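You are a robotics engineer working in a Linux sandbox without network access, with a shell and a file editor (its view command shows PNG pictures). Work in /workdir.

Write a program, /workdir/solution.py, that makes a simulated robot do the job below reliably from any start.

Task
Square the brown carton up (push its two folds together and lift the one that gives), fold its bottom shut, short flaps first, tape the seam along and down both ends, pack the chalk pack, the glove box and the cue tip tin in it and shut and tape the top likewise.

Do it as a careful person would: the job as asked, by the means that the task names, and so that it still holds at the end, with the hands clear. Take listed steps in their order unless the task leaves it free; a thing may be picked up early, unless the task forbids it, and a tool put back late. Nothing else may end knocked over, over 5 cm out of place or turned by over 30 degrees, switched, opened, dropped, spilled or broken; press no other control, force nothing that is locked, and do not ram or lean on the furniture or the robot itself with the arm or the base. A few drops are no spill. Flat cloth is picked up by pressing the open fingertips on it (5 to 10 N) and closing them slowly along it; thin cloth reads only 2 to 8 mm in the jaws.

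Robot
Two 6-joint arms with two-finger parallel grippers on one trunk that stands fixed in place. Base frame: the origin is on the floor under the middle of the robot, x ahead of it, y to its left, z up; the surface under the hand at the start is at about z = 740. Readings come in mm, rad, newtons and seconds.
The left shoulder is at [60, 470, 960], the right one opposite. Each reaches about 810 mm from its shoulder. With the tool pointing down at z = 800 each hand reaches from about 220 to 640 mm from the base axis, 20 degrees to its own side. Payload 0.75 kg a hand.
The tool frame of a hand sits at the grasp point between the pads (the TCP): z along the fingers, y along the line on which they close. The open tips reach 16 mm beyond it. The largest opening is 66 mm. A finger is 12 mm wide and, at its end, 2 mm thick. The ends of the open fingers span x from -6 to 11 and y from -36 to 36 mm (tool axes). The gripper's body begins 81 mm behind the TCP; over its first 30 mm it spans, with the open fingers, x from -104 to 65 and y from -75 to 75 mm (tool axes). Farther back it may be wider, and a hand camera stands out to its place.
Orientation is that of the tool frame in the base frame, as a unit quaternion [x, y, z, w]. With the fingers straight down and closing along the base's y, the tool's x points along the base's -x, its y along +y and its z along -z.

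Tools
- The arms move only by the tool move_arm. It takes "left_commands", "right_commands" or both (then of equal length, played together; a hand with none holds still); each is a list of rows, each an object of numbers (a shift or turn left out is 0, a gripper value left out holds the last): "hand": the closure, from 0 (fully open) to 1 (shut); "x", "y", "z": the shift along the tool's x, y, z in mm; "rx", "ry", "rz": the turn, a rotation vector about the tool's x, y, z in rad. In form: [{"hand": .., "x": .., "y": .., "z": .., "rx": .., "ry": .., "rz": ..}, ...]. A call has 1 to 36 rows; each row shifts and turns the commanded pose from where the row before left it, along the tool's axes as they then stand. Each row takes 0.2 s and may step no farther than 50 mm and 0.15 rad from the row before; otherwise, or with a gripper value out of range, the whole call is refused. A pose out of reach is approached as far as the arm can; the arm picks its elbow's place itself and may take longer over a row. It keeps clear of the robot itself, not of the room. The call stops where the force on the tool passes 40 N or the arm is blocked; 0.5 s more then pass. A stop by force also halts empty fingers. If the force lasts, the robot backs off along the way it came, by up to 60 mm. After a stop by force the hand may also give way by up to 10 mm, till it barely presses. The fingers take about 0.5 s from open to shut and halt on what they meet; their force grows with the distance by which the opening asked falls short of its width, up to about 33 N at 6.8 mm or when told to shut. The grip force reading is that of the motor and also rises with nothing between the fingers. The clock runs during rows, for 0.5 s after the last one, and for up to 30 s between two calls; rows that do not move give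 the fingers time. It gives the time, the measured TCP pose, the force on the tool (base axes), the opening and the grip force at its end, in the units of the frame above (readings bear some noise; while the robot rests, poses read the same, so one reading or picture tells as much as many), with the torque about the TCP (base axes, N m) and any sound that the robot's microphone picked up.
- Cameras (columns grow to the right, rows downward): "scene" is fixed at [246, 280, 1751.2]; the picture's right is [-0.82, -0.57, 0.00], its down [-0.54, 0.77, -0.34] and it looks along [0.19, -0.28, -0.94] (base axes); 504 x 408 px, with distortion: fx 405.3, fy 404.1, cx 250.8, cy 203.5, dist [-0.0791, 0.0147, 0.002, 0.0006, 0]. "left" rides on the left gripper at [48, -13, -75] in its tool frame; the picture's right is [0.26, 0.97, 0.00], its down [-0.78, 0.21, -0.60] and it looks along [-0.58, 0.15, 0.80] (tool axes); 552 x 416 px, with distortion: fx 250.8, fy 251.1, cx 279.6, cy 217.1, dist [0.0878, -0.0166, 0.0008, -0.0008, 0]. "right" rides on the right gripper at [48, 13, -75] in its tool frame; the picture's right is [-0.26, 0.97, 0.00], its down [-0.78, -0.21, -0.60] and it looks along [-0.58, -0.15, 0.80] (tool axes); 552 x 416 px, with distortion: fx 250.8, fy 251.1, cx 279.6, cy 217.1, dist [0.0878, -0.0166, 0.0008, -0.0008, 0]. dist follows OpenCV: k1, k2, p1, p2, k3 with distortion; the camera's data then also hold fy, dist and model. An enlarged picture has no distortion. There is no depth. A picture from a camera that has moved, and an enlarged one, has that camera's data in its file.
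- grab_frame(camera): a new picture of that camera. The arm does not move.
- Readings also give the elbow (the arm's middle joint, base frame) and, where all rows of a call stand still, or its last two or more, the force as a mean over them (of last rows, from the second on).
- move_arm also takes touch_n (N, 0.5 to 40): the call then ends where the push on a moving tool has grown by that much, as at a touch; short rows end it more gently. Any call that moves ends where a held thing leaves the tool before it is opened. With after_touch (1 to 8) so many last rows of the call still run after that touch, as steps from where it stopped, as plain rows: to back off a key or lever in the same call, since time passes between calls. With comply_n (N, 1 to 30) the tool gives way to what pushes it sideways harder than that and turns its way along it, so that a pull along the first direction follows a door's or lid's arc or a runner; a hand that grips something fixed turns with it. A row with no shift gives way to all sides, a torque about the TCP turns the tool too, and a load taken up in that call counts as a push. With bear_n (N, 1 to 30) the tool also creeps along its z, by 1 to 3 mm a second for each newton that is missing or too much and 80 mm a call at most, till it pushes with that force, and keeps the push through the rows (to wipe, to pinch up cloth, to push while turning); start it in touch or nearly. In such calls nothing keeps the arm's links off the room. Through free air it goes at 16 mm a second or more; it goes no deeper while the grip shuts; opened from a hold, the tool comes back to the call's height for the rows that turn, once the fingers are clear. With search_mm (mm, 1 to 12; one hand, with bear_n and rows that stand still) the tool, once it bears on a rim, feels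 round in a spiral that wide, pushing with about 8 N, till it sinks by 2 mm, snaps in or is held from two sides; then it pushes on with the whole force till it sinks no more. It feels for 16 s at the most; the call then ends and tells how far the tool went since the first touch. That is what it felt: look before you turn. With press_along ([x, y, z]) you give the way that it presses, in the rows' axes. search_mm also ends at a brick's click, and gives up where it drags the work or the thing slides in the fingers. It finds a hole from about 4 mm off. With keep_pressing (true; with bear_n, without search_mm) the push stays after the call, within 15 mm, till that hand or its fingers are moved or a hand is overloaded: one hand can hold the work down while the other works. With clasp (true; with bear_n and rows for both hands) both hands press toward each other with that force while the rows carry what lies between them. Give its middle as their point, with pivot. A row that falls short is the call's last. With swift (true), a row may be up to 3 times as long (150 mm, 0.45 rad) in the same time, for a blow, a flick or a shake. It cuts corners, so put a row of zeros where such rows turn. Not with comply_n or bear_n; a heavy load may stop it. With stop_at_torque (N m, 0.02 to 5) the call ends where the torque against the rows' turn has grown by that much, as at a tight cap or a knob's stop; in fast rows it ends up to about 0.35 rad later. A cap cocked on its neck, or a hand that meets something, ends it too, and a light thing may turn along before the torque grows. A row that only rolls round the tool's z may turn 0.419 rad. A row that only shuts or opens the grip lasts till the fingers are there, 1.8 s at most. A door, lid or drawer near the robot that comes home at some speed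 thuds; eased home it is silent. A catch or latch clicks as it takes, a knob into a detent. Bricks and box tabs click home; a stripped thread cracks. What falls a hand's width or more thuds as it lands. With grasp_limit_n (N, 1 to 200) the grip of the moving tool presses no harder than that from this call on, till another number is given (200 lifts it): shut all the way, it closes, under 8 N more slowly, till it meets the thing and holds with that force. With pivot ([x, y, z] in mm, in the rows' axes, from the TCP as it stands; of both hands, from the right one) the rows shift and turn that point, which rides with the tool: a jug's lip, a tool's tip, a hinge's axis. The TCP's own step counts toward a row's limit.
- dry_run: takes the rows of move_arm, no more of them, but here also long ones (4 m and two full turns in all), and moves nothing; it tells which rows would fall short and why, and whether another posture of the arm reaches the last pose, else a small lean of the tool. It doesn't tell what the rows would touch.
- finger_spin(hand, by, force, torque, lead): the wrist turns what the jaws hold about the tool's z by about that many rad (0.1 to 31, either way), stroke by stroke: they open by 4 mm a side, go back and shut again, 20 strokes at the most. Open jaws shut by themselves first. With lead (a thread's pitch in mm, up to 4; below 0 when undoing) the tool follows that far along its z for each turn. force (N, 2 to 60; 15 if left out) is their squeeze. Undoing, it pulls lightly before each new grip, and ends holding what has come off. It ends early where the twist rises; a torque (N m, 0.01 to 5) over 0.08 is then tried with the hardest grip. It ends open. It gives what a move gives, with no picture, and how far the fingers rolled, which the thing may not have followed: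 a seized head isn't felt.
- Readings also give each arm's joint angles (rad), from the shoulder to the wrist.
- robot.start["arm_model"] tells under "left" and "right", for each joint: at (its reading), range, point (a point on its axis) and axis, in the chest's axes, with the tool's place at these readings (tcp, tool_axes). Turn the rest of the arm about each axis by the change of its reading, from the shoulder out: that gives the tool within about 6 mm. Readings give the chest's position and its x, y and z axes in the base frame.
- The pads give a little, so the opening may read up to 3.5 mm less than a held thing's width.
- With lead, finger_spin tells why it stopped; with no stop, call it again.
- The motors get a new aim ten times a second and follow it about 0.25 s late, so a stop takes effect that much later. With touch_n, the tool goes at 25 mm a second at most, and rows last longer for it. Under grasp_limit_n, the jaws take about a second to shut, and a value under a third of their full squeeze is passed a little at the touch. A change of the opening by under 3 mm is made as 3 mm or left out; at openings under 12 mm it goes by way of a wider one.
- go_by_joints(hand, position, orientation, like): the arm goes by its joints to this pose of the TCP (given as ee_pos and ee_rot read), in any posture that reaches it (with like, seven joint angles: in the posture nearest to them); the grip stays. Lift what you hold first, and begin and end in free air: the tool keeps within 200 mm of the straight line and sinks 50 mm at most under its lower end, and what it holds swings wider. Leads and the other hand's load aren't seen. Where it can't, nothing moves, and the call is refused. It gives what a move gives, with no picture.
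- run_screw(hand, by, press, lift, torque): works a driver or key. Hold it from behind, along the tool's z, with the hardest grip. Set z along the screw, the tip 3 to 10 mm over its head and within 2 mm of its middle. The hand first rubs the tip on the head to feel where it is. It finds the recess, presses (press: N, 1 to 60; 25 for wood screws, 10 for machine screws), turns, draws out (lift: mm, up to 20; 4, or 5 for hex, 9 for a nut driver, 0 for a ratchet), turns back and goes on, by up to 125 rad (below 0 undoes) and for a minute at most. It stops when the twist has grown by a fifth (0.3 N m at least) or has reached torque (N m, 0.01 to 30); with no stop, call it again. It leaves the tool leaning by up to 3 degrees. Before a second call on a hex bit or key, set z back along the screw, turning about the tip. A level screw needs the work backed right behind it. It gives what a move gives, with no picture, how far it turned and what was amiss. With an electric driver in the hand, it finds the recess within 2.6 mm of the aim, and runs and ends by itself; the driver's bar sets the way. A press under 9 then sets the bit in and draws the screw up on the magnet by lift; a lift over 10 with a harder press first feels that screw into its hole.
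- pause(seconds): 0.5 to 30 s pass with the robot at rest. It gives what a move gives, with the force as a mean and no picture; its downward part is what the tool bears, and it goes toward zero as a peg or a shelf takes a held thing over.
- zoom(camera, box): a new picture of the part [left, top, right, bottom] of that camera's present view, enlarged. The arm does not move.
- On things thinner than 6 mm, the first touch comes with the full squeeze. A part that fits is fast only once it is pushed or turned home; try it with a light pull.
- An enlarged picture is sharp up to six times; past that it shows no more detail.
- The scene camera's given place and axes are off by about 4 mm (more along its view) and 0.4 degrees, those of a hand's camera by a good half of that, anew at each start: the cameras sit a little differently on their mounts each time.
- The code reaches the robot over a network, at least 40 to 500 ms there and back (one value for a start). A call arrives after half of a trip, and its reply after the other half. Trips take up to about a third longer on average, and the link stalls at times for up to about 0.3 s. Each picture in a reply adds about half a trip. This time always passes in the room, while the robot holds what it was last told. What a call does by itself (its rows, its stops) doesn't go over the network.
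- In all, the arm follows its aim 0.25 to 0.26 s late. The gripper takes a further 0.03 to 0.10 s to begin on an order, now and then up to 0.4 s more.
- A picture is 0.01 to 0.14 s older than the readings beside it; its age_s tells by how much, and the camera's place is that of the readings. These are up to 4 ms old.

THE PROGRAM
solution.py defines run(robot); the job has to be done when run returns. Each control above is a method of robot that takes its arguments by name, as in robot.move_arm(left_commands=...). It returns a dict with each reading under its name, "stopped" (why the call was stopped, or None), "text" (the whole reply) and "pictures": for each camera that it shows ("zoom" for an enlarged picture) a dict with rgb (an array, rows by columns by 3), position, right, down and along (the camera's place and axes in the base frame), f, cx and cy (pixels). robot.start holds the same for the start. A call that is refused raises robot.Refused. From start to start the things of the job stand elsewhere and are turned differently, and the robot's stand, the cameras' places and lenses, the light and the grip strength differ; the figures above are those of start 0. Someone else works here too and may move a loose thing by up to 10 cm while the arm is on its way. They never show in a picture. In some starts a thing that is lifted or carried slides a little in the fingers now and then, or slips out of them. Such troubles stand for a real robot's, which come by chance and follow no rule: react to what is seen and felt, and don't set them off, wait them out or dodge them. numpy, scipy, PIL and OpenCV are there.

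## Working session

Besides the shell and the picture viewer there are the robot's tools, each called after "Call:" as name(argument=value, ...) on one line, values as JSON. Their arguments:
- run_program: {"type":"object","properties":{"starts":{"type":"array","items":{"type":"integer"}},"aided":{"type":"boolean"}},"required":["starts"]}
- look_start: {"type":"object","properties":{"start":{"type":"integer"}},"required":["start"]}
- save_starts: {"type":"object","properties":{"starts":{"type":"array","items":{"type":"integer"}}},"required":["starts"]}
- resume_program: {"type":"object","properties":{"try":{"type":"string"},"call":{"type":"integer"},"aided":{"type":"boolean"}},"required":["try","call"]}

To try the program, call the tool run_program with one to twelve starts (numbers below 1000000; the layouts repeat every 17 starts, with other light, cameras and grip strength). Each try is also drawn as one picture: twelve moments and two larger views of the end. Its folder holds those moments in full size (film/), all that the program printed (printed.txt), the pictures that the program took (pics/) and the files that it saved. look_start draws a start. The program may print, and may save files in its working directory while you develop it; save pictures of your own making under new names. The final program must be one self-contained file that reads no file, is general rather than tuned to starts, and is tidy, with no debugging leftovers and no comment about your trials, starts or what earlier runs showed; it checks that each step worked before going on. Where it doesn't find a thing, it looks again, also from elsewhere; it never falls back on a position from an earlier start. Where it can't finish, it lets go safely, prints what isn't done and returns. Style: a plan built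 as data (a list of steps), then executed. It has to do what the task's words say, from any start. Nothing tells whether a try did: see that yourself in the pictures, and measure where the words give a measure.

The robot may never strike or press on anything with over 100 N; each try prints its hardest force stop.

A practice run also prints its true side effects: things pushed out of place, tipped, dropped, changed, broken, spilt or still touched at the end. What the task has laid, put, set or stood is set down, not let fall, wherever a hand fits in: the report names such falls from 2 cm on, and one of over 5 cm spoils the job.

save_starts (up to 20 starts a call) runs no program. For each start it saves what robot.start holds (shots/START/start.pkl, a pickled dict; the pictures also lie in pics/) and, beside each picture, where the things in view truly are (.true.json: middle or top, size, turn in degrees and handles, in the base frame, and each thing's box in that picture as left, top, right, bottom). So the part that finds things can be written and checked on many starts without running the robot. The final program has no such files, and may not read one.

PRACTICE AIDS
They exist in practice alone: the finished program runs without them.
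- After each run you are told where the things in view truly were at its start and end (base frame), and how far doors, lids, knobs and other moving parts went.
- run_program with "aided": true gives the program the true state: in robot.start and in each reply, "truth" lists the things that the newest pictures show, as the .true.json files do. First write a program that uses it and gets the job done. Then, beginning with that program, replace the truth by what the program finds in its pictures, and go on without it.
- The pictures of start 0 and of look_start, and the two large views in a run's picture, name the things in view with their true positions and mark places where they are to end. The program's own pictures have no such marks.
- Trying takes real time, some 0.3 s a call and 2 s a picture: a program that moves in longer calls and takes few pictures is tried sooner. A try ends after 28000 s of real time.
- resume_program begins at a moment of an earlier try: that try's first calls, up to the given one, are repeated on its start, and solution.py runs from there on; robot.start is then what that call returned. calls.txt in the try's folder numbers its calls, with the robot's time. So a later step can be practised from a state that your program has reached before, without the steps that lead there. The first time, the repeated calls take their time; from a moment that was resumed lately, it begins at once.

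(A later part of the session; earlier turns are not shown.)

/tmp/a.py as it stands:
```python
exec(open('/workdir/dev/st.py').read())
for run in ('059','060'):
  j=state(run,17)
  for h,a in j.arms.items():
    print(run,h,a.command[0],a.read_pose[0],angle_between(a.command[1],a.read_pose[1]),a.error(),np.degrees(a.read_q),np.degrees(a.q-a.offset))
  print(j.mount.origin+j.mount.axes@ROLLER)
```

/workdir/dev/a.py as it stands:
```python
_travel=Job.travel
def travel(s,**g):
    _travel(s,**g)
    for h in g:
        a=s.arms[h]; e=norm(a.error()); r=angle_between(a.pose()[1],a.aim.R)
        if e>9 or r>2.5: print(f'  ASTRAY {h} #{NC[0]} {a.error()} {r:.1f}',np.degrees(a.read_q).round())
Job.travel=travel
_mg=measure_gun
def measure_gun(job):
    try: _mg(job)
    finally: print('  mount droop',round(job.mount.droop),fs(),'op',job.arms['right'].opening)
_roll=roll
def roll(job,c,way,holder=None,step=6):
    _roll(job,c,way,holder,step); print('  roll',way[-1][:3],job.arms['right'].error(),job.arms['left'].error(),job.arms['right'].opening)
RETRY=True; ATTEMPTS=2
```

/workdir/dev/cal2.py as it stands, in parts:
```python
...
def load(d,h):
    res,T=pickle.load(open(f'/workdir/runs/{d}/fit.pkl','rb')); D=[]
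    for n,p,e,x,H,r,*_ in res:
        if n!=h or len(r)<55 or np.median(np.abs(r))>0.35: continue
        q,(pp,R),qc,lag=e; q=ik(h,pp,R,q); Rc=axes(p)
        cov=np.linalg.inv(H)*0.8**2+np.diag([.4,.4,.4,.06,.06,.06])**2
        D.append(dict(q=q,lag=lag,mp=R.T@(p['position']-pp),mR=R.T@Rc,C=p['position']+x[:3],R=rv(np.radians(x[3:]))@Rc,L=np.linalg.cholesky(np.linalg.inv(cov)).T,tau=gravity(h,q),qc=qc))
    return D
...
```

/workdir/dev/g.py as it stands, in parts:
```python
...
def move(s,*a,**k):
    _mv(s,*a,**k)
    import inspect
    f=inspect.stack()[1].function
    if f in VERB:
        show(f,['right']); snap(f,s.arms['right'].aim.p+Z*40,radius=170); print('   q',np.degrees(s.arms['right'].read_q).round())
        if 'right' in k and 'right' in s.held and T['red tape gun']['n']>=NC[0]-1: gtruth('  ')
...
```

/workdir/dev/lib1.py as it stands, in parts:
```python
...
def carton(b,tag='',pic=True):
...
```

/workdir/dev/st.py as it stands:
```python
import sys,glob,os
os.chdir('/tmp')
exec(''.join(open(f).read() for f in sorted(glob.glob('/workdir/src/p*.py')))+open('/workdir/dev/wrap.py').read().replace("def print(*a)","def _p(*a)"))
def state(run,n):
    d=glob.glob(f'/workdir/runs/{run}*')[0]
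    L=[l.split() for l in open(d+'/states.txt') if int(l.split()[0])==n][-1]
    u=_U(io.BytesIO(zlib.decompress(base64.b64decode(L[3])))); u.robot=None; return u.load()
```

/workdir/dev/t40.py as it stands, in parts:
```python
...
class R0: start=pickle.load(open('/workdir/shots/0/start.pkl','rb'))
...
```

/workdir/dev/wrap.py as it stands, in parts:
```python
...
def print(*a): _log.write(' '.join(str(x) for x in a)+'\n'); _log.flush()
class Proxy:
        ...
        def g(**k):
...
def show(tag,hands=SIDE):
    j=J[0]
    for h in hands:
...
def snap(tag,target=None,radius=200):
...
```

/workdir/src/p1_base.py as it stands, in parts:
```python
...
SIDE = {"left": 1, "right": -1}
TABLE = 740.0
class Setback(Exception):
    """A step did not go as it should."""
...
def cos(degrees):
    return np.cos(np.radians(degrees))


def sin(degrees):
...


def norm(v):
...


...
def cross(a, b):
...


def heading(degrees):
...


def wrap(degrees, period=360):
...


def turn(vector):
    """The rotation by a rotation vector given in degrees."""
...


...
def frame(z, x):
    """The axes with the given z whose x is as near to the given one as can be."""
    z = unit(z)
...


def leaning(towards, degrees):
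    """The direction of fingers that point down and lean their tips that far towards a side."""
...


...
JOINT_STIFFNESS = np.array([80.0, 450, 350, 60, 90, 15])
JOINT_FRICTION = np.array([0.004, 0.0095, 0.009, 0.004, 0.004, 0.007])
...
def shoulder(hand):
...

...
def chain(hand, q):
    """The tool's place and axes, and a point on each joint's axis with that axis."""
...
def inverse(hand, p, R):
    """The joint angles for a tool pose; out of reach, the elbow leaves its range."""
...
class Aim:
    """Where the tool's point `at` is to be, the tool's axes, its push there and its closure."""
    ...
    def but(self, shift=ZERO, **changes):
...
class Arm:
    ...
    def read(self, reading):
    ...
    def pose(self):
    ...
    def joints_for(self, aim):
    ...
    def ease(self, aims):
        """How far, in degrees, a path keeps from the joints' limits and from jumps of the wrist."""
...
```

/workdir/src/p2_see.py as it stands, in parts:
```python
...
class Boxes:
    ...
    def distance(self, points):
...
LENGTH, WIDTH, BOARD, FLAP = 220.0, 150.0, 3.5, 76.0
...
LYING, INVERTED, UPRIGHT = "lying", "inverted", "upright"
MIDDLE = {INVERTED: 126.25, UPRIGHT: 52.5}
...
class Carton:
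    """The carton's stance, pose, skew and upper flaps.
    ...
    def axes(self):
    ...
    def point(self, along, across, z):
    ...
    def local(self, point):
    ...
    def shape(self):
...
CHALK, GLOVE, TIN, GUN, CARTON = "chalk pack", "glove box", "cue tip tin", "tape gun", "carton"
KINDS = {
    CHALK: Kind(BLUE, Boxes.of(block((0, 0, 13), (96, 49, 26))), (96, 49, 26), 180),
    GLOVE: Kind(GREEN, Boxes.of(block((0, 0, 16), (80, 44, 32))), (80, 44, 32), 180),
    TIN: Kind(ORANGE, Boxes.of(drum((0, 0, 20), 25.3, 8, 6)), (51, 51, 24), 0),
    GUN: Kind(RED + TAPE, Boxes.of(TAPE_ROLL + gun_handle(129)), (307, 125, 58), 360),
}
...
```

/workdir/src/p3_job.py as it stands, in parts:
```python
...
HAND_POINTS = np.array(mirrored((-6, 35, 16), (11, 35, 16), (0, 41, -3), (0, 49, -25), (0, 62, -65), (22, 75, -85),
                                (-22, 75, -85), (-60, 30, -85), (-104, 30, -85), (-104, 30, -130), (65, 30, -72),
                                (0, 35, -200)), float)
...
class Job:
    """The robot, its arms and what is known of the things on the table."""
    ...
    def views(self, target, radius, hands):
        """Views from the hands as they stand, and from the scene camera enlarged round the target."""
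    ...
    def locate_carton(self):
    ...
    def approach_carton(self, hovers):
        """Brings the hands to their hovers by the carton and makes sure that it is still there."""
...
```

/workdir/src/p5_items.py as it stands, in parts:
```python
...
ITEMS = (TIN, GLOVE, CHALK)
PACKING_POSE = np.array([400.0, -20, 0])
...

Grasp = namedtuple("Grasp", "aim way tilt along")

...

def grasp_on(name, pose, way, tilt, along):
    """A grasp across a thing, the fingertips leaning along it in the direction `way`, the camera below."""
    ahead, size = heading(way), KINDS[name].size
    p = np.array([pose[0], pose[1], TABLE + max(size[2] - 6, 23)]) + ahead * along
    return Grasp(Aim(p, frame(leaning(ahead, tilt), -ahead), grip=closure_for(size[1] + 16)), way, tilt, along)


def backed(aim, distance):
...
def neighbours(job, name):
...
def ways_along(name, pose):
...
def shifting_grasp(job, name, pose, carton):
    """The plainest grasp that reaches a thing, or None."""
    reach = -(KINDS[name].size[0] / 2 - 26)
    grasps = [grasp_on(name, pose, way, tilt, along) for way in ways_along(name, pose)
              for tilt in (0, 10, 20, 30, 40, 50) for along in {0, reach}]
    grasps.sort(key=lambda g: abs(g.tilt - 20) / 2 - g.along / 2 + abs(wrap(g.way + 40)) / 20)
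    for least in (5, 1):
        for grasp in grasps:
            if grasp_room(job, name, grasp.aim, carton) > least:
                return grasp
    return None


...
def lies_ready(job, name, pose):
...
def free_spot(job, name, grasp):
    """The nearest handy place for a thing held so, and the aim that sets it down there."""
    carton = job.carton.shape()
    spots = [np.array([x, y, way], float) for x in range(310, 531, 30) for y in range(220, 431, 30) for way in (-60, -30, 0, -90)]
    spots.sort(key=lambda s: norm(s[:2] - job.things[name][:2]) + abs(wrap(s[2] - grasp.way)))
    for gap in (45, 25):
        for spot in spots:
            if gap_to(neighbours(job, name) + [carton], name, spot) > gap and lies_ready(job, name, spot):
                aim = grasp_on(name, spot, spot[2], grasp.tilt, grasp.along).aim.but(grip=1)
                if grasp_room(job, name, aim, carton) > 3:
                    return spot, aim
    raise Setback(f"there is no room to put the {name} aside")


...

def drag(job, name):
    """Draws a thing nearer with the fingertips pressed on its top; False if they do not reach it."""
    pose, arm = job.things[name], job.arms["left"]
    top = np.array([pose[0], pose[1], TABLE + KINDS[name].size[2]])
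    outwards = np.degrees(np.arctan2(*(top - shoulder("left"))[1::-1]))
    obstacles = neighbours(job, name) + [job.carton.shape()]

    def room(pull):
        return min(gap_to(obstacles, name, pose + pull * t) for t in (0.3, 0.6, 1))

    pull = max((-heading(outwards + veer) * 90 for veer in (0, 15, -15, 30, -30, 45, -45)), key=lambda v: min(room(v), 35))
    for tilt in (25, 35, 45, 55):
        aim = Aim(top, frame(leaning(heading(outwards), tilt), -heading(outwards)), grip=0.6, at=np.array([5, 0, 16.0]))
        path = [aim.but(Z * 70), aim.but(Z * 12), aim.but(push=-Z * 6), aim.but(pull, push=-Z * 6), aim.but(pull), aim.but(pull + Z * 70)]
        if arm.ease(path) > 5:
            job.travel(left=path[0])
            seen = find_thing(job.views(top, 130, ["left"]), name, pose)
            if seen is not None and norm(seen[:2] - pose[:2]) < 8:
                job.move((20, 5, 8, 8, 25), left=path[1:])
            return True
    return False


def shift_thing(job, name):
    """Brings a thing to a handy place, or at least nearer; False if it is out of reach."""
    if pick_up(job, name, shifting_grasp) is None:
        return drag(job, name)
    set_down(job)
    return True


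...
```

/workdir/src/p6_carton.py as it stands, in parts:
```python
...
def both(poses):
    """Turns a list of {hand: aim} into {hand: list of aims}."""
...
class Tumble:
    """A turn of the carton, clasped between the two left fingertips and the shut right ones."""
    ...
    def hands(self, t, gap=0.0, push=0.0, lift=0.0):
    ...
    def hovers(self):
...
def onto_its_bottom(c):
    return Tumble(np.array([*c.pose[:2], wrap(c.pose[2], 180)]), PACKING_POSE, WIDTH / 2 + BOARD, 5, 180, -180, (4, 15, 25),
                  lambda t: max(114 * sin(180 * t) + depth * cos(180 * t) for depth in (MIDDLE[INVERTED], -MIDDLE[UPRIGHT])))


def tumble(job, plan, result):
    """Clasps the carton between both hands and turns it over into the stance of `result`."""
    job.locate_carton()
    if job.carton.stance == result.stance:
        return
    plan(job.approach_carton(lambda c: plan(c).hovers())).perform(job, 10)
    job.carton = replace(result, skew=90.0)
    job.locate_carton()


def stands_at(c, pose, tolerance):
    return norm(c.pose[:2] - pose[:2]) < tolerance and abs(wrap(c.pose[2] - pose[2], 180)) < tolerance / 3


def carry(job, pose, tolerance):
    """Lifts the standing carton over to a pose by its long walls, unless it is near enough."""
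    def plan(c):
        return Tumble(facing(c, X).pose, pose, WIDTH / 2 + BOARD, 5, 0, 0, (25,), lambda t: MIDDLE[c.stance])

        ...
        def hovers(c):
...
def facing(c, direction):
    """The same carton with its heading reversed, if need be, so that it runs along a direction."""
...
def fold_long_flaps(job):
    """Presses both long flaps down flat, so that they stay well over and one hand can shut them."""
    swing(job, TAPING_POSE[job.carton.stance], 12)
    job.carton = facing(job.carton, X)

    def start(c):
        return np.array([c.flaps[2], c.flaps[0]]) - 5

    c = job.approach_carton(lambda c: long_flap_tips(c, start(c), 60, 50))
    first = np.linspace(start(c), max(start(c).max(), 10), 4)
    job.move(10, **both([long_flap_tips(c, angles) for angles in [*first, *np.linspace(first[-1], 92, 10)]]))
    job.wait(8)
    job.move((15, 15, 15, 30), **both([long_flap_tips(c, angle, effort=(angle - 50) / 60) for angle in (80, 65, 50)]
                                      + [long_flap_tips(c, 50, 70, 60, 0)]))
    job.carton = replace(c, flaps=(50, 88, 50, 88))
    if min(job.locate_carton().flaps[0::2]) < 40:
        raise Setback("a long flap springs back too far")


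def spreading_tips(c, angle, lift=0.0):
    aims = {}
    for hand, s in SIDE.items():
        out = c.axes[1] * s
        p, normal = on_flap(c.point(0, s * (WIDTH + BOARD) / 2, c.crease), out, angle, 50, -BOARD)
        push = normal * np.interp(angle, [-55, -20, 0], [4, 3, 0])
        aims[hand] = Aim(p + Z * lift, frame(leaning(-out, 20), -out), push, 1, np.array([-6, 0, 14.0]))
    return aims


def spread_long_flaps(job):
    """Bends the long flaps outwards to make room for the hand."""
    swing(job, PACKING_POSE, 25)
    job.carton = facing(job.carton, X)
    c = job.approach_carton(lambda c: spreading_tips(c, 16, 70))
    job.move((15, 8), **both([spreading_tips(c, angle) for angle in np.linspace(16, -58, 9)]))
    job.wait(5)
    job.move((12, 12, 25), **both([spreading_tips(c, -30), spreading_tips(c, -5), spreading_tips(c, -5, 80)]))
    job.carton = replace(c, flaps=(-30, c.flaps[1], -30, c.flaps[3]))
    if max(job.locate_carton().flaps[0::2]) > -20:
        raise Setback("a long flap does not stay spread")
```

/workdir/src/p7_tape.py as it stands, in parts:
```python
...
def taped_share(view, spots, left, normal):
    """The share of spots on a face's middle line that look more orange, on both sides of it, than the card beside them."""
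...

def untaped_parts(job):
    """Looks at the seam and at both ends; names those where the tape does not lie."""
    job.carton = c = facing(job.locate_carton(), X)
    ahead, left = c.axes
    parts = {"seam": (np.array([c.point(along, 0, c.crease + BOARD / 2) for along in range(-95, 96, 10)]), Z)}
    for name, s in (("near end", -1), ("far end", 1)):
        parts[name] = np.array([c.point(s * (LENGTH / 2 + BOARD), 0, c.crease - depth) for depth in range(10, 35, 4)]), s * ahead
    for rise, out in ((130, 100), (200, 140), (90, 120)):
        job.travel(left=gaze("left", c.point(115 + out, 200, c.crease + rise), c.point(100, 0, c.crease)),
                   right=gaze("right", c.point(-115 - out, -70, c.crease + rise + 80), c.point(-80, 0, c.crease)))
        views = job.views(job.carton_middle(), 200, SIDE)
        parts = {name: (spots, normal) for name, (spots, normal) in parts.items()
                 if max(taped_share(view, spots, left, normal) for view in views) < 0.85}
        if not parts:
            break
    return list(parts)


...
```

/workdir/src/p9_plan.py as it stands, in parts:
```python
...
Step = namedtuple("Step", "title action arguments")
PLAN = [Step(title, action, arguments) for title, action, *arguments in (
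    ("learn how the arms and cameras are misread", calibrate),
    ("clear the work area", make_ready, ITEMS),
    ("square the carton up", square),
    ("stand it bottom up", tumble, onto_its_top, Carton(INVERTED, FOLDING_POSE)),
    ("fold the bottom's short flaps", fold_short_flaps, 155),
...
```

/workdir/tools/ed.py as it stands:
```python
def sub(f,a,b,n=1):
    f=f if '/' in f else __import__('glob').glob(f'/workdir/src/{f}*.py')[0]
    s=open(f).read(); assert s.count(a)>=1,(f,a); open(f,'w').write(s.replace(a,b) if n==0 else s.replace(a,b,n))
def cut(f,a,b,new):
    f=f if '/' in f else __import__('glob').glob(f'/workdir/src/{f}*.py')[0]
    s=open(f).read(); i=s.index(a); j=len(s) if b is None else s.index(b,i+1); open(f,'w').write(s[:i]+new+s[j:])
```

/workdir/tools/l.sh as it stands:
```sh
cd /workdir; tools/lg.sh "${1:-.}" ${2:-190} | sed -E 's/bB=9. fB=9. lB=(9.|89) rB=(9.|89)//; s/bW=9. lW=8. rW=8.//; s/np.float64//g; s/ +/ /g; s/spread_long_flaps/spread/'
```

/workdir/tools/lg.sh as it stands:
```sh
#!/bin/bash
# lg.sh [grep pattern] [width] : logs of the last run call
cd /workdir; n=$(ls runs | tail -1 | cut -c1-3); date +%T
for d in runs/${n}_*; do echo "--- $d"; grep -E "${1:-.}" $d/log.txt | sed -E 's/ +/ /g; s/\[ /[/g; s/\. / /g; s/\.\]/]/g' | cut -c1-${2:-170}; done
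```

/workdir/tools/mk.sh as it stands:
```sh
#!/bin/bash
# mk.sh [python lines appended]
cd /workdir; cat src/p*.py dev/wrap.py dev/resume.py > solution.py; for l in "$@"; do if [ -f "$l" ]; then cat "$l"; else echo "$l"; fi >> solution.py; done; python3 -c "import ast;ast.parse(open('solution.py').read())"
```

View /tmp/m.png

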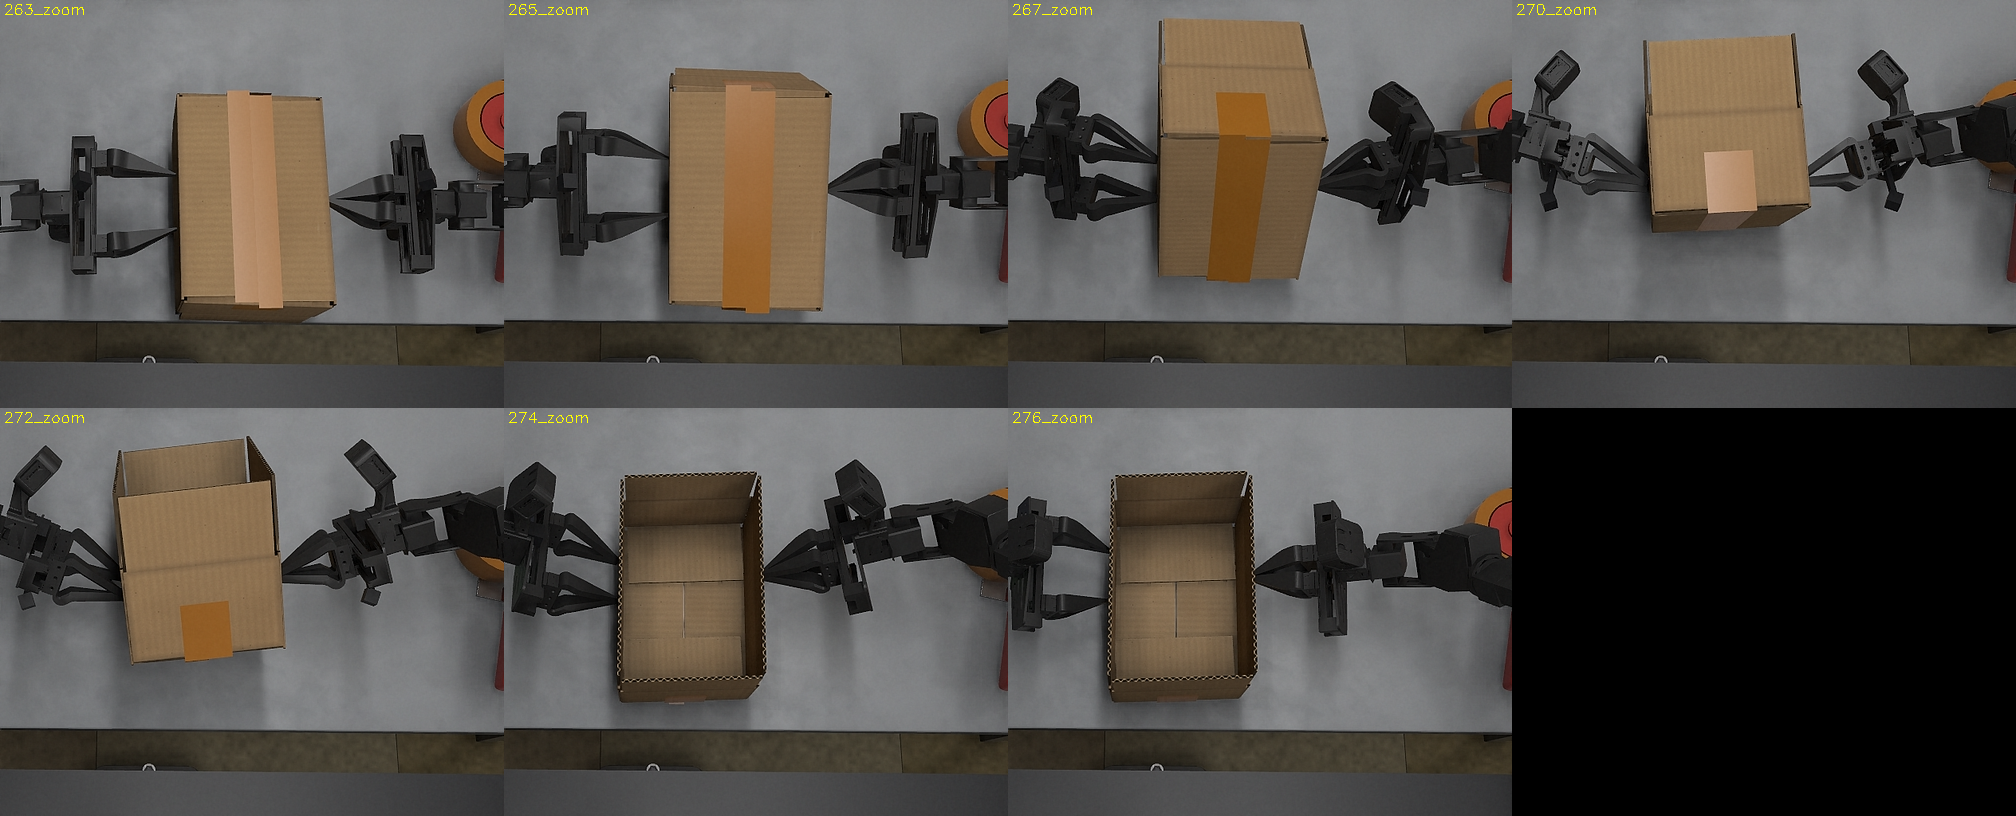

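```bash
cd /workdir; cat > dev/t45.py <<'E'
exec(open('/workdir/dev/t40.py').read().split("if __name__")[0])
np.set_printoptions(precision=1)
c=Carton(INVERTED,np.array([339,-103,0.6])); T=onto_its_bottom(c)
for t in np.linspace(0,1,14):
    H=T.hands(t,push=10,lift=12); s=f'{t:.2f}'
    for h in SIDE:
        q=inverse(h,H[h].tcp,H[h].R); p,R,points,axes=chain(h,q)
        J=np.array([cross(a,H[h].p-pt) for pt,a in zip(points,axes)]).T/1000
        C=J@np.diag(1/JOINT_STIFFNESS)@J.T*1000
        low=(p+HAND_POINTS@R.T)[2:,2].min()-TABLE
        s+=f' {np.degrees(q).round()} Cyy {C[1,1]:.2f} fr {np.abs(J[1]*JOINT_FRICTION*1000).sum():.1f} low {low:.0f}|'
    print(s)
E
python3 dev/t45.py
```

```text
0.00 [ -45.   44.  108. -134.   74.  -20.] Cyy 1.07 fr 3.3 low 29| [ 15.  37. 131. 104.  91.  12.] Cyy 1.00 fr 2.0 low 29|
0.08 [ -44.   42.  108. -131.   75.   -9.] Cyy 1.08 fr 3.1 low 45| [ 15.  34. 130. 105.  92.   2.] Cyy 1.02 fr 2.0 low 45|
0.15 [ -42.   40.  107. -128.   76.    3.] Cyy 1.09 fr 2.9 low 59| [ 16.  33. 127. 104.  92.  -9.] Cyy 1.05 fr 2.0 low 59|
0.23 [ -40.   40.  106. -123.   78.   14.] Cyy 1.12 fr 2.8 low 72| [ 17.  33. 124. 102.  92. -20.] Cyy 1.08 fr 2.1 low 72|
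0.31 [ -38.   42.  104. -118.   79.   26.] Cyy 1.15 fr 2.9 low 82| [ 17.  35. 121. 100.  92. -32.] Cyy 1.12 fr 2.2 low 82|
0.38 [ -37.   44.  101. -114.   80.   38.] Cyy 1.19 fr 3.0 low 80| [ 18.  38. 117.  97.  92. -44.] Cyy 1.16 fr 2.3 low 80|
0.46 [ -35.   47.   98. -109.   80.   51.] Cyy 1.23 fr 3.2 low 61| [ 18.  42. 112.  94.  90. -57.] Cyy 1.21 fr 2.5 low 61|
0.54 [ -34.   47.   97. -104.   78.   62.] Cyy 1.28 fr 3.2 low 57| [ 19.  42. 110.  92.  87. -68.] Cyy 1.26 fr 2.6 low 57|
0.62 [-33.  44.  97. -99.  75.  72.] Cyy 1.33 fr 3.2 low 69| [ 20.  40. 108.  90.  83. -78.] Cyy 1.31 fr 2.7 low 69|
0.69 [-32.  42.  97. -96.  71.  82.] Cyy 1.39 fr 3.3 low 78| [ 21.  38. 108.  88.  79. -88.] Cyy 1.37 fr 2.8 low 78|
0.77 [-32.  41.  99. -93.  67.  94.] Cyy 1.45 fr 3.4 low 81| [  22.   37.  108.   87.   73. -100.] Cyy 1.43 fr 3.0 low 81|
0.85 [-32.  40. 101. -93.  62. 109.] Cyy 1.51 fr 3.7 low 69| [  23.   37.  108.   89.   67. -113.] Cyy 1.49 fr 3.3 low 69|
0.92 [-32.  40. 103. -97.  57. 125.] Cyy 1.57 fr 4.0 low 54| [  25.   38.  110.   93.   61. -129.] Cyy 1.55 fr 3.6 low 54|
1.00 [ -32.   42.  106. -104.   52.  145.] Cyy 1.65 fr 4.3 low 38| [  27.   40.  111.  101.   55. -148.] Cyy 1.63 fr 4.0 low 38|
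```

```bash
cd /workdir; cat > dev/tm2.py <<'E'
def onto_its_bottom(c):
    return Tumble(np.array([*c.pose[:2], wrap(c.pose[2], 180)]), PACKING_POSE, WIDTH / 2 + BOARD, 5, 180, -180, (4, 8, 10, 10, 12, 22),
                  lambda t: max(114 * sin(180 * t) + depth * cos(180 * t) for depth in (MIDDLE[INVERTED], -MIDDLE[UPRIGHT])))
PLAN[9]=Step('t',tumble,[onto_its_bottom,Carton(UPRIGHT,PACKING_POSE)])
def perform(self, job, push):
    job.move((25, 8, 8), **both([self.hands(0, 22), self.hands(0), self.hands(0, push=push)])); show('clasp'); snap('t0',radius=220)
    ts=np.linspace(0, 1, int(abs(self.angle) / 7) + 2)
    for part in np.split(ts,[17,19,21,23,25]):
        job.move(20, **both([self.hands(t, push=push, lift=12) for t in part])); show(f'{part[-1]:.2f}'); snap('t',radius=220); print('   ',T['brown carton'].get('centre'),T['brown carton'].get('yaw'))
    job.move((5, 8, 10, 35), **both([self.hands(1, push=push, lift=-2), self.hands(1, lift=-2), self.hands(1, 25), self.hands(1, 70, lift=60)]))
Tumble.perform=perform
RETRY=False
E
tools/mk.sh dev/a.py dev/tm2.py "LAST=9"
```

```text
(no output)
```

Call:
resume_program(try="070_start1", call=213, aided=true)

```text
start 1: the program ran to its end; ended at 451 s after 28 calls; force stops 0; side effects: none; picture: runs/073_start1/film.png
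truly, at the start (base frame, mm): brown carton middle [384.0, -36.0, 742.0], turned -93.0 degrees; chalk pack middle [556.0, 271.0, 753.0], turned -160.0 degrees; brown carton inside top [340.0, -34.0, 818.0], turned -93.0 degrees; glove box middle [427.0, 231.0, 756.0], turned -108.0 degrees; cue tip tin middle [411.0, 334.0, 752.0], turned -95.0 degrees; brown carton front bottom flap middle [296.0, -32.0, 742.0], turned to 0.0 degrees (shut 90.0, open 0.0); brown carton left bottom flap middle [301.0, 3.0, 748.0], turned to 0.0 degrees (shut 90.0, open 0.0); brown carton left wall middle [386.0, -1.0, 748.0], turned to 2.0 degrees (shut 90.0, open 0.0); brown carton back bottom flap middle [289.0, -182.0, 751.0], turned to 0.0 degrees (shut 90.0, open 0.0); brown carton back wall middle [378.0, -186.0, 751.0], turned to 178.0 degrees (shut 90.0, open 0.0); brown carton left top flap middle [471.0, -5.0, 748.0], turned to 0.0 degrees (shut 90.0, open 0.0); brown carton front top flap middle [473.0, -40.0, 742.0], turned to 0.0 degrees (shut 90.0, open 0.0); brown carton back top flap middle [467.0, -190.0, 751.0], turned to 0.0 degrees (shut 90.0, open 0.0); red tape gun middle [423.0, -438.0, 769.0], turned -12.0 degrees
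truly, at the end (base frame, mm): brown carton middle [396.0, 60.0, 792.0], turned 0.0 degrees; chalk pack middle [556.0, 271.0, 753.0], turned -160.0 degrees; brown carton inside top [396.0, -17.0, 748.0], turned 0.0 degrees; glove box middle [426.0, 240.0, 756.0], turned -110.0 degrees; cue tip tin middle [411.0, 334.0, 752.0], turned -95.0 degrees; brown carton front top flap middle [396.0, 59.0, 881.0], turned to 0.9 degrees (shut 90.0, open 0.0); brown carton left top flap middle [287.0, -17.0, 877.0], turned to -0.0 degrees (shut 90.0, open 0.0); brown carton back top flap middle [402.0, -94.0, 881.0], turned to 0.5 degrees (shut 90.0, open 0.0); brown carton right top flap middle [511.0, -17.0, 877.0], turned to 0.0 degrees (shut 90.0, open 0.0); brown carton left wall middle [287.0, -17.0, 792.0], turned to 87.7 degrees (shut 90.0, open 0.0); brown carton back wall middle [402.0, -94.0, 792.0], turned to 92.3 degrees (shut 90.0, open 0.0); brown carton front bottom flap middle [396.0, 21.0, 742.0], turned to 90.3 degrees (shut 90.0, open 0.0); brown carton left bottom flap middle [325.0, -16.0, 746.0], turned to 90.0 degrees (shut 90.0, open 0.0); red tape gun middle [431.0, -434.0, 769.0], turned -13.0 degrees; brown carton right wall middle [511.0, -18.0, 792.0], turned to 87.7 degrees (shut 90.0, open 0.0)
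truly, parts that move: brown carton front bottom flap turns from 90 (shut) to 0 (open) degrees: 0 at the start, 0 to 90.3 on the way, 90.3 at the end; brown carton left bottom flap turns from 90 (shut) to 0 (open) degrees: 0 at the start, 0 to 90 on the way, 90 at the end; brown carton left wall turns from 90 (shut) to 0 (open) degrees: 2 at the start, 2 to 87.7 on the way, 87.7 at the end; brown carton back bottom flap turns from 90 (shut) to 0 (open) degrees: 0 at the start, 0 to 90.2 on the way, 90.1 at the end; brown carton back wall turns from 90 (shut) to 0 (open) degrees: 178 at the start, 92.3 to 178 on the way, 92.3 at the end; brown carton left top flap turns from 90 (shut) to 0 (open) degrees: 0 at the start, 0 to 0 on the way, -0 at the end; brown carton front top flap turns from 90 (shut) to 0 (open) degrees: 0 at the start, 0 to 1.9 on the way, 0.9 at the end; brown carton back top flap turns from 90 (shut) to 0 (open) degrees: 0 at the start, 0 to 0.6 on the way, 0.5 at the end
```

```bash
cd /workdir; tools/l.sh . 170
```

```text
18:17:33
--- runs/073_start1
== 9 t t=411 #214
 carton #218 [339.2 -103.3 0.6 92.1 90 90 90 90 ] n235 s0.92 d1.3 err [-6.1 0.5 -0.4] 
 carton #222 [338.8 -102.7 0.5 91.5 90 90 90 90 ] n97 s0.87 d0.7 err [-6.6 1 -0.5] ft=2 
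 clasp t=427 l aim[338.4 -24.8 871.2] err[5.6 0.1 0.1] re0.6 F[-2.2 13.3 4.3] op59.2
 clasp t=427 r aim[340 -181.8 871.2] err[3.5 0.6 4.7] re1.1 F[-3.5 -15 2.5] op0.0
 t0 t=427 #224 [347.3 -101.7 1 ] tilt 90 ft=2 
 0.62 t=432 l aim[371.6 26.5 875.4] err[-4.3 -2.8 -2.5] re0.9 F[3.7 5.3 -3.2] op59.2
 0.62 t=432 r aim[372.3 -130.5 875.4] err[4.1 -3.1 -0.8] re1.1 F[1.9 -10.6 -6.6] op0.0
 t t=432 #226 [373.7 -53.7 -1 ] tilt 88 
 [375.0, 23.0, 873.0] -1.0
 0.69 t=433 l aim[376.9 32.9 872.8] err[-7.4 -3.1 -5.4] re1.5 F[1.8 6.8 -4.8] op59.2
 0.69 t=433 r aim[377.4 -124.1 872.8] err[4.6 -3 1.2] re0.9 F[1 -10.5 -4.7] op0.0
 t t=433 #228 [377 -46.8 -0 ] tilt 85 
 [377.0, 30.0, 868.0] 0.0
 0.77 t=435 l aim[382.5 39.3 863.2] err[-5.3 -1.8 -6.1] re1.4 F[3 5.5 -4.7] op59.2
 0.77 t=435 r aim[382.8 -117.7 863.2] err[4.6 -1.6 4.7] re1.5 F[-0.8 -12.1 1 ] op0.0
 t t=435 #230 [384 -39.8 -0 ] tilt 84 
 [384.0, 37.0, 859.0] 0.0
 0.85 t=437 l aim[388.2 45.7 847 ] err[-2 -0.6 -3.8] re0.8 F[1.7 8.6 -2 ] op59.2
 0.85 t=437 r aim[388.4 -111.3 847 ] err[2.9 -1 3.9] re0.7 F[-2.9 -12.1 3.6] op0.0
 t t=437 #232 [393 -31.8 -0 ] tilt 84 
 [393.0, 45.0, 846.0] 0.0
 0.92 t=439 l aim[394.1 52.1 825.4] err[-2.3 0.8 -2.7] re1.1 F[1.6 8.4 0.2] op58.8
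 0.92 t=439 r aim[394.2 -104.9 825.4] err[1.8 -0.5 3.8] re0.9 F[-3.2 -12.2 3.1] op0.0
 t t=439 #234 [398.7 -24.7 -1 ] tilt 84 
 [400.0, 52.0, 823.0] -1.0
 1.00 t=441 l aim[400 58.5 799.5] err[1 1.5 -0.2] re0.4 F[2 10.1 1.2] op58.8
 1.00 t=441 r aim[400 -98.5 799.5] err[-0.8 -0.2 3.4] re0.7 F[1.7 -9.9 2.5] op0.0
 t t=441 #236 [396 -17.8 -0 ] tilt 90 
 [396.0, 59.0, 792.0] 0.0
 carton #241 [396.5 -16.8 -0.4 87.5 0.8 0.5 1.5 0.6] n301 s0.98 d1.3 err [0.5 -0.1 -0.4] fB=90 lB=90 
== end t=449 #241
```

```bash
cd /workdir; cat > dev/t46.py <<'E'
exec(open('/workdir/dev/t40.py').read().split("if __name__")[0])
import json,glob
j=Job(R0); arm=j.arms['left']
for s in range(17):
    T={}
    for f in glob.glob(f'/workdir/shots/{s}/**/*.true.json',recursive=True):
        d=json.load(open(f)); d=d if isinstance(d,list) else d.get('things',d)
        for t in d: T[t['name']]=t
    if not all(n in T for n in ITEMS): print(s,'missing',[n for n in ITEMS if n not in T]); continue
    j.things={n:np.array([*T[n]['centre'][:2],T[n]['yaw']],float) for n in ITEMS}
    c=T['brown carton']; j.carton=Carton(LYING,np.array([*c['centre'][:2],c['yaw']+90]),2.0)
    out=f'{s}'
    for n in ITEMS:
        p=j.things[n]; ready=lies_ready(j,n,p); g=None if ready else shifting_grasp(j,n,p,j.carton.shape())
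        d=p[:2]-shoulder('left')[:2]
        out+=f" | {n[:2]} {p} "+('ready' if ready else f'tilt {g.tilt} al {g.along:.0f}' if g else f'NONE r={norm(d):.0f} rel={wrap(p[2]-np.degrees(np.arctan2(d[1],d[0])),180):.0f}')
    print(out)
E
ls shots/ | tr '\n' ' '; ls shots/3 shots/3/*| head; python3 dev/t46.py
```

```text
0 1 10 11 12 13 14 15 16 2 3 4 5 6 7 8 9 shots/3/start.pkl

shots/3:
pics
start.pkl

shots/3/pics:
000_left.json
000_left.png
000_left.true.json
0 | cu [ 331.  147. -173.] tilt 20 al 0 | gl [475. 191.  31.] tilt 20 al 0 | ch [568. 332. 122.] ready
1 | cu [411. 334. -95.] ready | gl [ 427.  231. -108.] ready | ch [ 556.  271. -160.] ready
2 | cu [424.  88.  31.] tilt 20 al 0 | gl [458. 222.  12.] ready | ch [570. 246.  94.] ready
3 | cu [297. 103.  47.] tilt 20 al 0 | gl [482. 286. -53.] ready | ch [589. 180.  60.] NONE r=603 rel=89
4 | cu [283. 110.  -2.] tilt 20 al 0 | gl [ 352.  291. -149.] ready | ch [ 512.  155. -159.] tilt 20 al 0
5 | cu [347. 236. -24.] ready | gl [469.  90.  34.] tilt 20 al 0 | ch [672. 221. -28.] ready
6 | cu [547. 111. -84.] tilt 20 al 0 | gl [440. 253. 138.] ready | ch [668. 146.   9.] tilt 50 al 0
7 | cu [ 549.  -10. -177.] tilt 40 al 0 | gl [658. 181. 106.] tilt 40 al 0 | ch [ 431.  296. -161.] readyTraceback (most recent call last):
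  File "/workdir/dev/t46.py", line 11, in <module>
    c=T['brown carton']; j.carton=Carton(LYING,np.array([*c['centre'][:2],c['yaw']+90]),2.0)
      ~^^^^^^^^^^^^^^^^
KeyError: 'brown carton'
```

```bash
cd /workdir; sed -i "s/c=T\['brown carton'\]; j.carton=Carton(LYING,np.array(\[\*c\['centre'\]\[:2\],c\['yaw'\]+90\]),2.0)/c=T.get('brown carton',dict(centre=[400,-60],yaw=-90)); j.carton=Carton(LYING,np.array([*c['centre'][:2],c['yaw']+90]),2.0)/; s/for s in range(17)/for s in map(int,__import__('sys').argv[1:])/" dev/t46.py; python3 dev/t46.py 8 9 10 11 12 13 14 15 16
```

```text
8 | cu [409. 254.  49.] ready | gl [ 497.  154. -129.] tilt 20 al 0 | ch [ 616.  193. -109.] NONE r=621 rel=-83
9 | cu [397. 142.  -5.] tilt 20 al 0 | gl [359. 341. 113.] ready | ch [553. 288. -11.] ready
10 | cu [ 294.  215. -159.] ready | gl [420. 133. 118.] tilt 20 al 0 | ch [ 542.  228. -133.] ready
11 | cu [281. 214. 167.] ready | gl [ 424.  163. -155.] tilt 20 al 0 | ch [603. 145. 176.] tilt 20 al 0
12 | cu [390. 193.  -8.] ready | gl [413.  80.  -8.] NONE r=526 rel=40 | ch [553. 269. -41.] ready
13 | cu [470. 214.  68.] ready | gl [552. 107.   0.] tilt 20 al 0 | ch [ 620.  269. -163.] ready
14 | cu [527.  -5.   6.] tilt 30 al 0 | gl [481. 130. 114.] tilt 20 al 0 | ch [ 354.  232. -168.] ready
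15 | cu [387. 232. -81.] ready | gl [472. 116. -47.] tilt 20 al 0 | ch [ 643.  159. -134.] NONE r=661 rel=74
16 | cu [439. 147. 125.] tilt 20 al 0 | gl [ 522.  268. -144.] ready | ch [685. 148. 124.] tilt 50 al -22
```

```bash
cd /workdir; cat >> dev/t46.py <<'E'
    if s==12:
        n=GLOVE; p=j.things[n]; print(j.carton.pose,T.get('brown carton'), j.carton.local(np.r_[p[:2],0]))
        for way in ways_along(n,p):
          for tilt in (0,20,40):
            g=grasp_on(n,p,way,tilt,0); aim=g.aim
            points = aim.p + HAND_POINTS @ aim.R.T
            sweep = np.vstack([points, points + Z * 40] + [points - aim.R[:, 2] * d for d in (15, 50, 100)])
            print(way,tilt,round(arm.ease([backed(aim, 100), aim, aim.but(Z * 40), backed(aim.but(Z * 40), 70)])),round(j.carton.shape().distance(sweep)),[round(o.distance(sweep)) for o in neighbours(j,n)])
E
python3 dev/t46.py 12
```

```text
12 | cu [390. 193.  -8.] ready | gl [413.  80.  -8.] NONE r=526 rel=40 | ch [553. 269. -41.] ready
[400 -60   0] None [ 13. 140.]
-8.0 0 21 3 [51, 159]
-8.0 20 28 0 [47, 175]
-8.0 40 26 -1 [42, 173]
172.0 0 21 3 [51, 160]
172.0 20 -11 0 [51, 140]
172.0 40 -11 0 [50, 120]
```

```bash
cd /workdir; python3 - <<'E'
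exec(open('tools/ed.py').read())
cut('p5',"def drag(job, name):","def shift_thing",'''def swivel(job, name):
    """Pushes one end of a thing that lies crosswise too far off, till it points at the arm; False if that cannot help."""
    pose, (length, width, _) = job.things[name], KINDS[name].size
    middle = np.array([pose[0], pose[1], TABLE + 13])
    outwards = np.degrees(np.arctan2(*(middle - shoulder("left"))[1::-1]))
    crosswise = wrap(pose[2] - outwards, 180)
    if name == TIN or abs(crosswise) < 30:
        return False
    sense = np.sign(crosswise)
    along, into, way = heading(outwards + crosswise), heading(outwards + crosswise - 90 * sense), heading(outwards - 20 * sense)
    pivot, lever = middle - along * 20, along * (length / 2 + 8) - into * width / 2
    for tilt in (35, 45, 55):
        arc = [Aim(pivot + turn(-Z * sense * angle) @ lever, frame(leaning(way, tilt), -way), grip=1, at=np.array([-6, 0, 16.0]))
               for angle in np.linspace(0, abs(crosswise) - 25, 6)]
        path = [backed(arc[0].but(Z * 50), 70), arc[0].but(Z * 6 - into * 14), *arc, backed(arc[-1].but(Z * 50), 70)]
        if job.arms["left"].ease(path) > 5:
            job.travel(left=path[0])
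            seen = find_thing(job.views(middle, 130, ["left"]), name, pose)
            if seen is not None and norm(seen[:2] - pose[:2]) < 8:
                job.move((20,) + (6,) * 6 + (20,), left=path[1:])
            return True
    return False


''')
sub('p5',"return drag(job, name)","return swivel(job, name)")
sub('p5','''"""Brings a thing to a handy place, or at least nearer; False''','''"""Brings a thing to a handy place, or at least into a handier turn; False''')
sub('p5','Grasp = namedtuple("Grasp", "aim way tilt along")','Grasp = namedtuple("Grasp", "aim way tilt along rise")')
sub('p5','def grasp_on(name, pose, way, tilt, along):','def grasp_on(name, pose, way, tilt, along, rise=0):')
sub('p5','TABLE + max(size[2] - 6, 23)])','TABLE + max(size[2] - 6, 23) + rise])')
sub('p5','way, tilt, along)\n\n\ndef backed','way, tilt, along, rise)\n\n\ndef backed')
sub('p5','''    grasps = [grasp_on(name, pose, way, tilt, along) for way in ways_along(name, pose)
              for tilt in (0, 10, 20, 30, 40, 50) for along in {0, reach}]
    grasps.sort(key=lambda g: abs(g.tilt - 20) / 2 - g.along / 2 + abs(wrap(g.way + 40)) / 20)''','''    grasps = [grasp_on(name, pose, way, tilt, along, rise) for way in ways_along(name, pose)
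              for tilt in (0, 10, 20, 30, 40, 50) for along in {0, reach} for rise in (0, 7)]
    grasps.sort(key=lambda g: abs(g.tilt - 20) / 2 - g.along / 2 + abs(wrap(g.way + 40)) / 20 + 3 * g.rise)''')
sub('p5',"grasp_on(name, spot, spot[2], grasp.tilt, grasp.along)","grasp_on(name, spot, spot[2], *grasp[2:])")
sub('p6',"WIDTH / 2 + BOARD, 5, 180, -180, (4, 15, 25),","WIDTH / 2 + BOARD, 0, 180, -180, (4, 7, 8, 8, 10, 17),")
sub('p6',"WIDTH / 2 + BOARD, 5, 0, 0, (25,),","WIDTH / 2 + BOARD, 5, 0, 0, (14,),")
sub('p6',"push = normal * np.interp(angle, [-55, -20, 0], [4, 3, 0])","push = normal * np.interp(angle, [-60, -20, 0], [5, 3, 0])")
sub('p6',"np.linspace(16, -58, 9)","np.linspace(16, -64, 9)")
sub('p6',"flaps[0::2]) > -20:","flaps[0::2]) > -14:")
sub('p6',"flaps[0::2]) < 40:","flaps[0::2]) < 44:")
E
cat > dev/t47.py <<'E'
exec(open('/workdir/dev/t40.py').read().split("if __name__")[0])
j=Job(R0); arm=j.arms['left']
j.travel=lambda **k:print('  travel',k['left'].tcp,np.degrees(arm.joints_for(k['left'])))
j.views=lambda *a:[]
j.move=lambda s,left:print('  path',[a.p for a in left],[round((a.tcp+HAND_POINTS@a.R.T)[4:,2].min()-TABLE) for a in left])
find_thing=lambda v,n,p:p
for p in ((589,180,60),(616,193,-109),(643,159,-134),(700,140,60)):
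    j.things={CHALK:np.array(p,float)}; print(p,swivel(j,CHALK))
E
python3 dev/t47.py
```

```text
  travel [550. 264. 870.] [-16.  26.  99. -38.  30.  61.]
  path [array([574., 230., 759.]), array([586., 223., 753.]), array([599., 220., 753.]), array([611., 215., 753.]), array([622., 206., 753.]), array([630., 196., 753.]), array([636., 183., 753.]), array([610., 214., 860.])] [31, 25, 25, 25, 25, 25, 25, 132]
(589, 180, 60) True
  travel [527. 173. 870.] [-39.  29.  93.  35.  32. -58.]
  path [array([568., 171., 759.]), array([581., 167., 753.]), array([591., 160., 753.]), array([602., 154., 753.]), array([614., 151., 753.]), array([626., 151., 753.]), array([638., 153., 753.]), array([598., 157., 860.])] [31, 25, 25, 25, 25, 25, 25, 132]
(616, 193, -109) True
  travel [607. 250. 860.] [-14.  35.  90. -58.  28.  80.]
  path [array([640., 212., 759.]), array([650., 202., 753.]), array([660., 197., 753.]), array([668., 191., 753.]), array([676., 184., 753.]), array([682., 176., 753.]), array([686., 166., 753.]), array([653., 203., 852.])] [28, 22, 22, 22, 22, 22, 22, 122]
(643, 159, -134) True
(700, 140, 60) False
```

```bash
cd /workdir; python3 - <<'E'
exec(open('tools/ed.py').read())
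cut('p6',"def tumble(job, plan, result):","def stands_at",'''def tumble(job, plan, result):
    """Clasps the carton between both hands and turns it over into the stance of `result`."""
    job.locate_carton()
    before = job.approach_carton(lambda c: plan(c).hovers())
    plan(before).perform(job)
    try:
        job.carton = result
        if job.locate_carton().stance == UPRIGHT and shows_taped_seam(job, replace(before, pose=job.carton.pose)):
            raise Setback("the carton has not turned over")
    except Setback:
        job.carton = before
        raise


''')
sub('p6',"    def perform(self, job, push):","    def perform(self, job, push=10):")
sub('p6',"hovers())).perform(job, 10)","hovers())).perform(job)")
cut('p7',"def untaped_parts(job):","    for rise, out in",'''def tape_spots(c):
    """Where the tape should show on the seam and on both ends, and the way that each of these faces."""
    parts = {"seam": (np.array([c.point(along, 0, c.crease + BOARD / 2) for along in range(-95, 96, 10)]), Z)}
    for name, s in (("near end", -1), ("far end", 1)):
        parts[name] = np.array([c.point(s * (LENGTH / 2 + BOARD), 0, c.crease - depth) for depth in range(10, 35, 4)]), s * c.axes[0]
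    return parts


def shows_taped_seam(job, c):
    spots, normal = tape_spots(c)["seam"]
    return any(taped_share(view, spots, c.axes[1], normal) > 0.85 for view in job.views(spots.mean(0), 200, SIDE))


def untaped_parts(job):
    """Looks at the seam and at both ends; names those where the tape does not lie."""
    job.carton = c = facing(job.locate_carton(), X)
    parts, left = tape_spots(c), c.axes[1]
''')
E
tools/mk.sh dev/a.py
```

```text
(no output)
```

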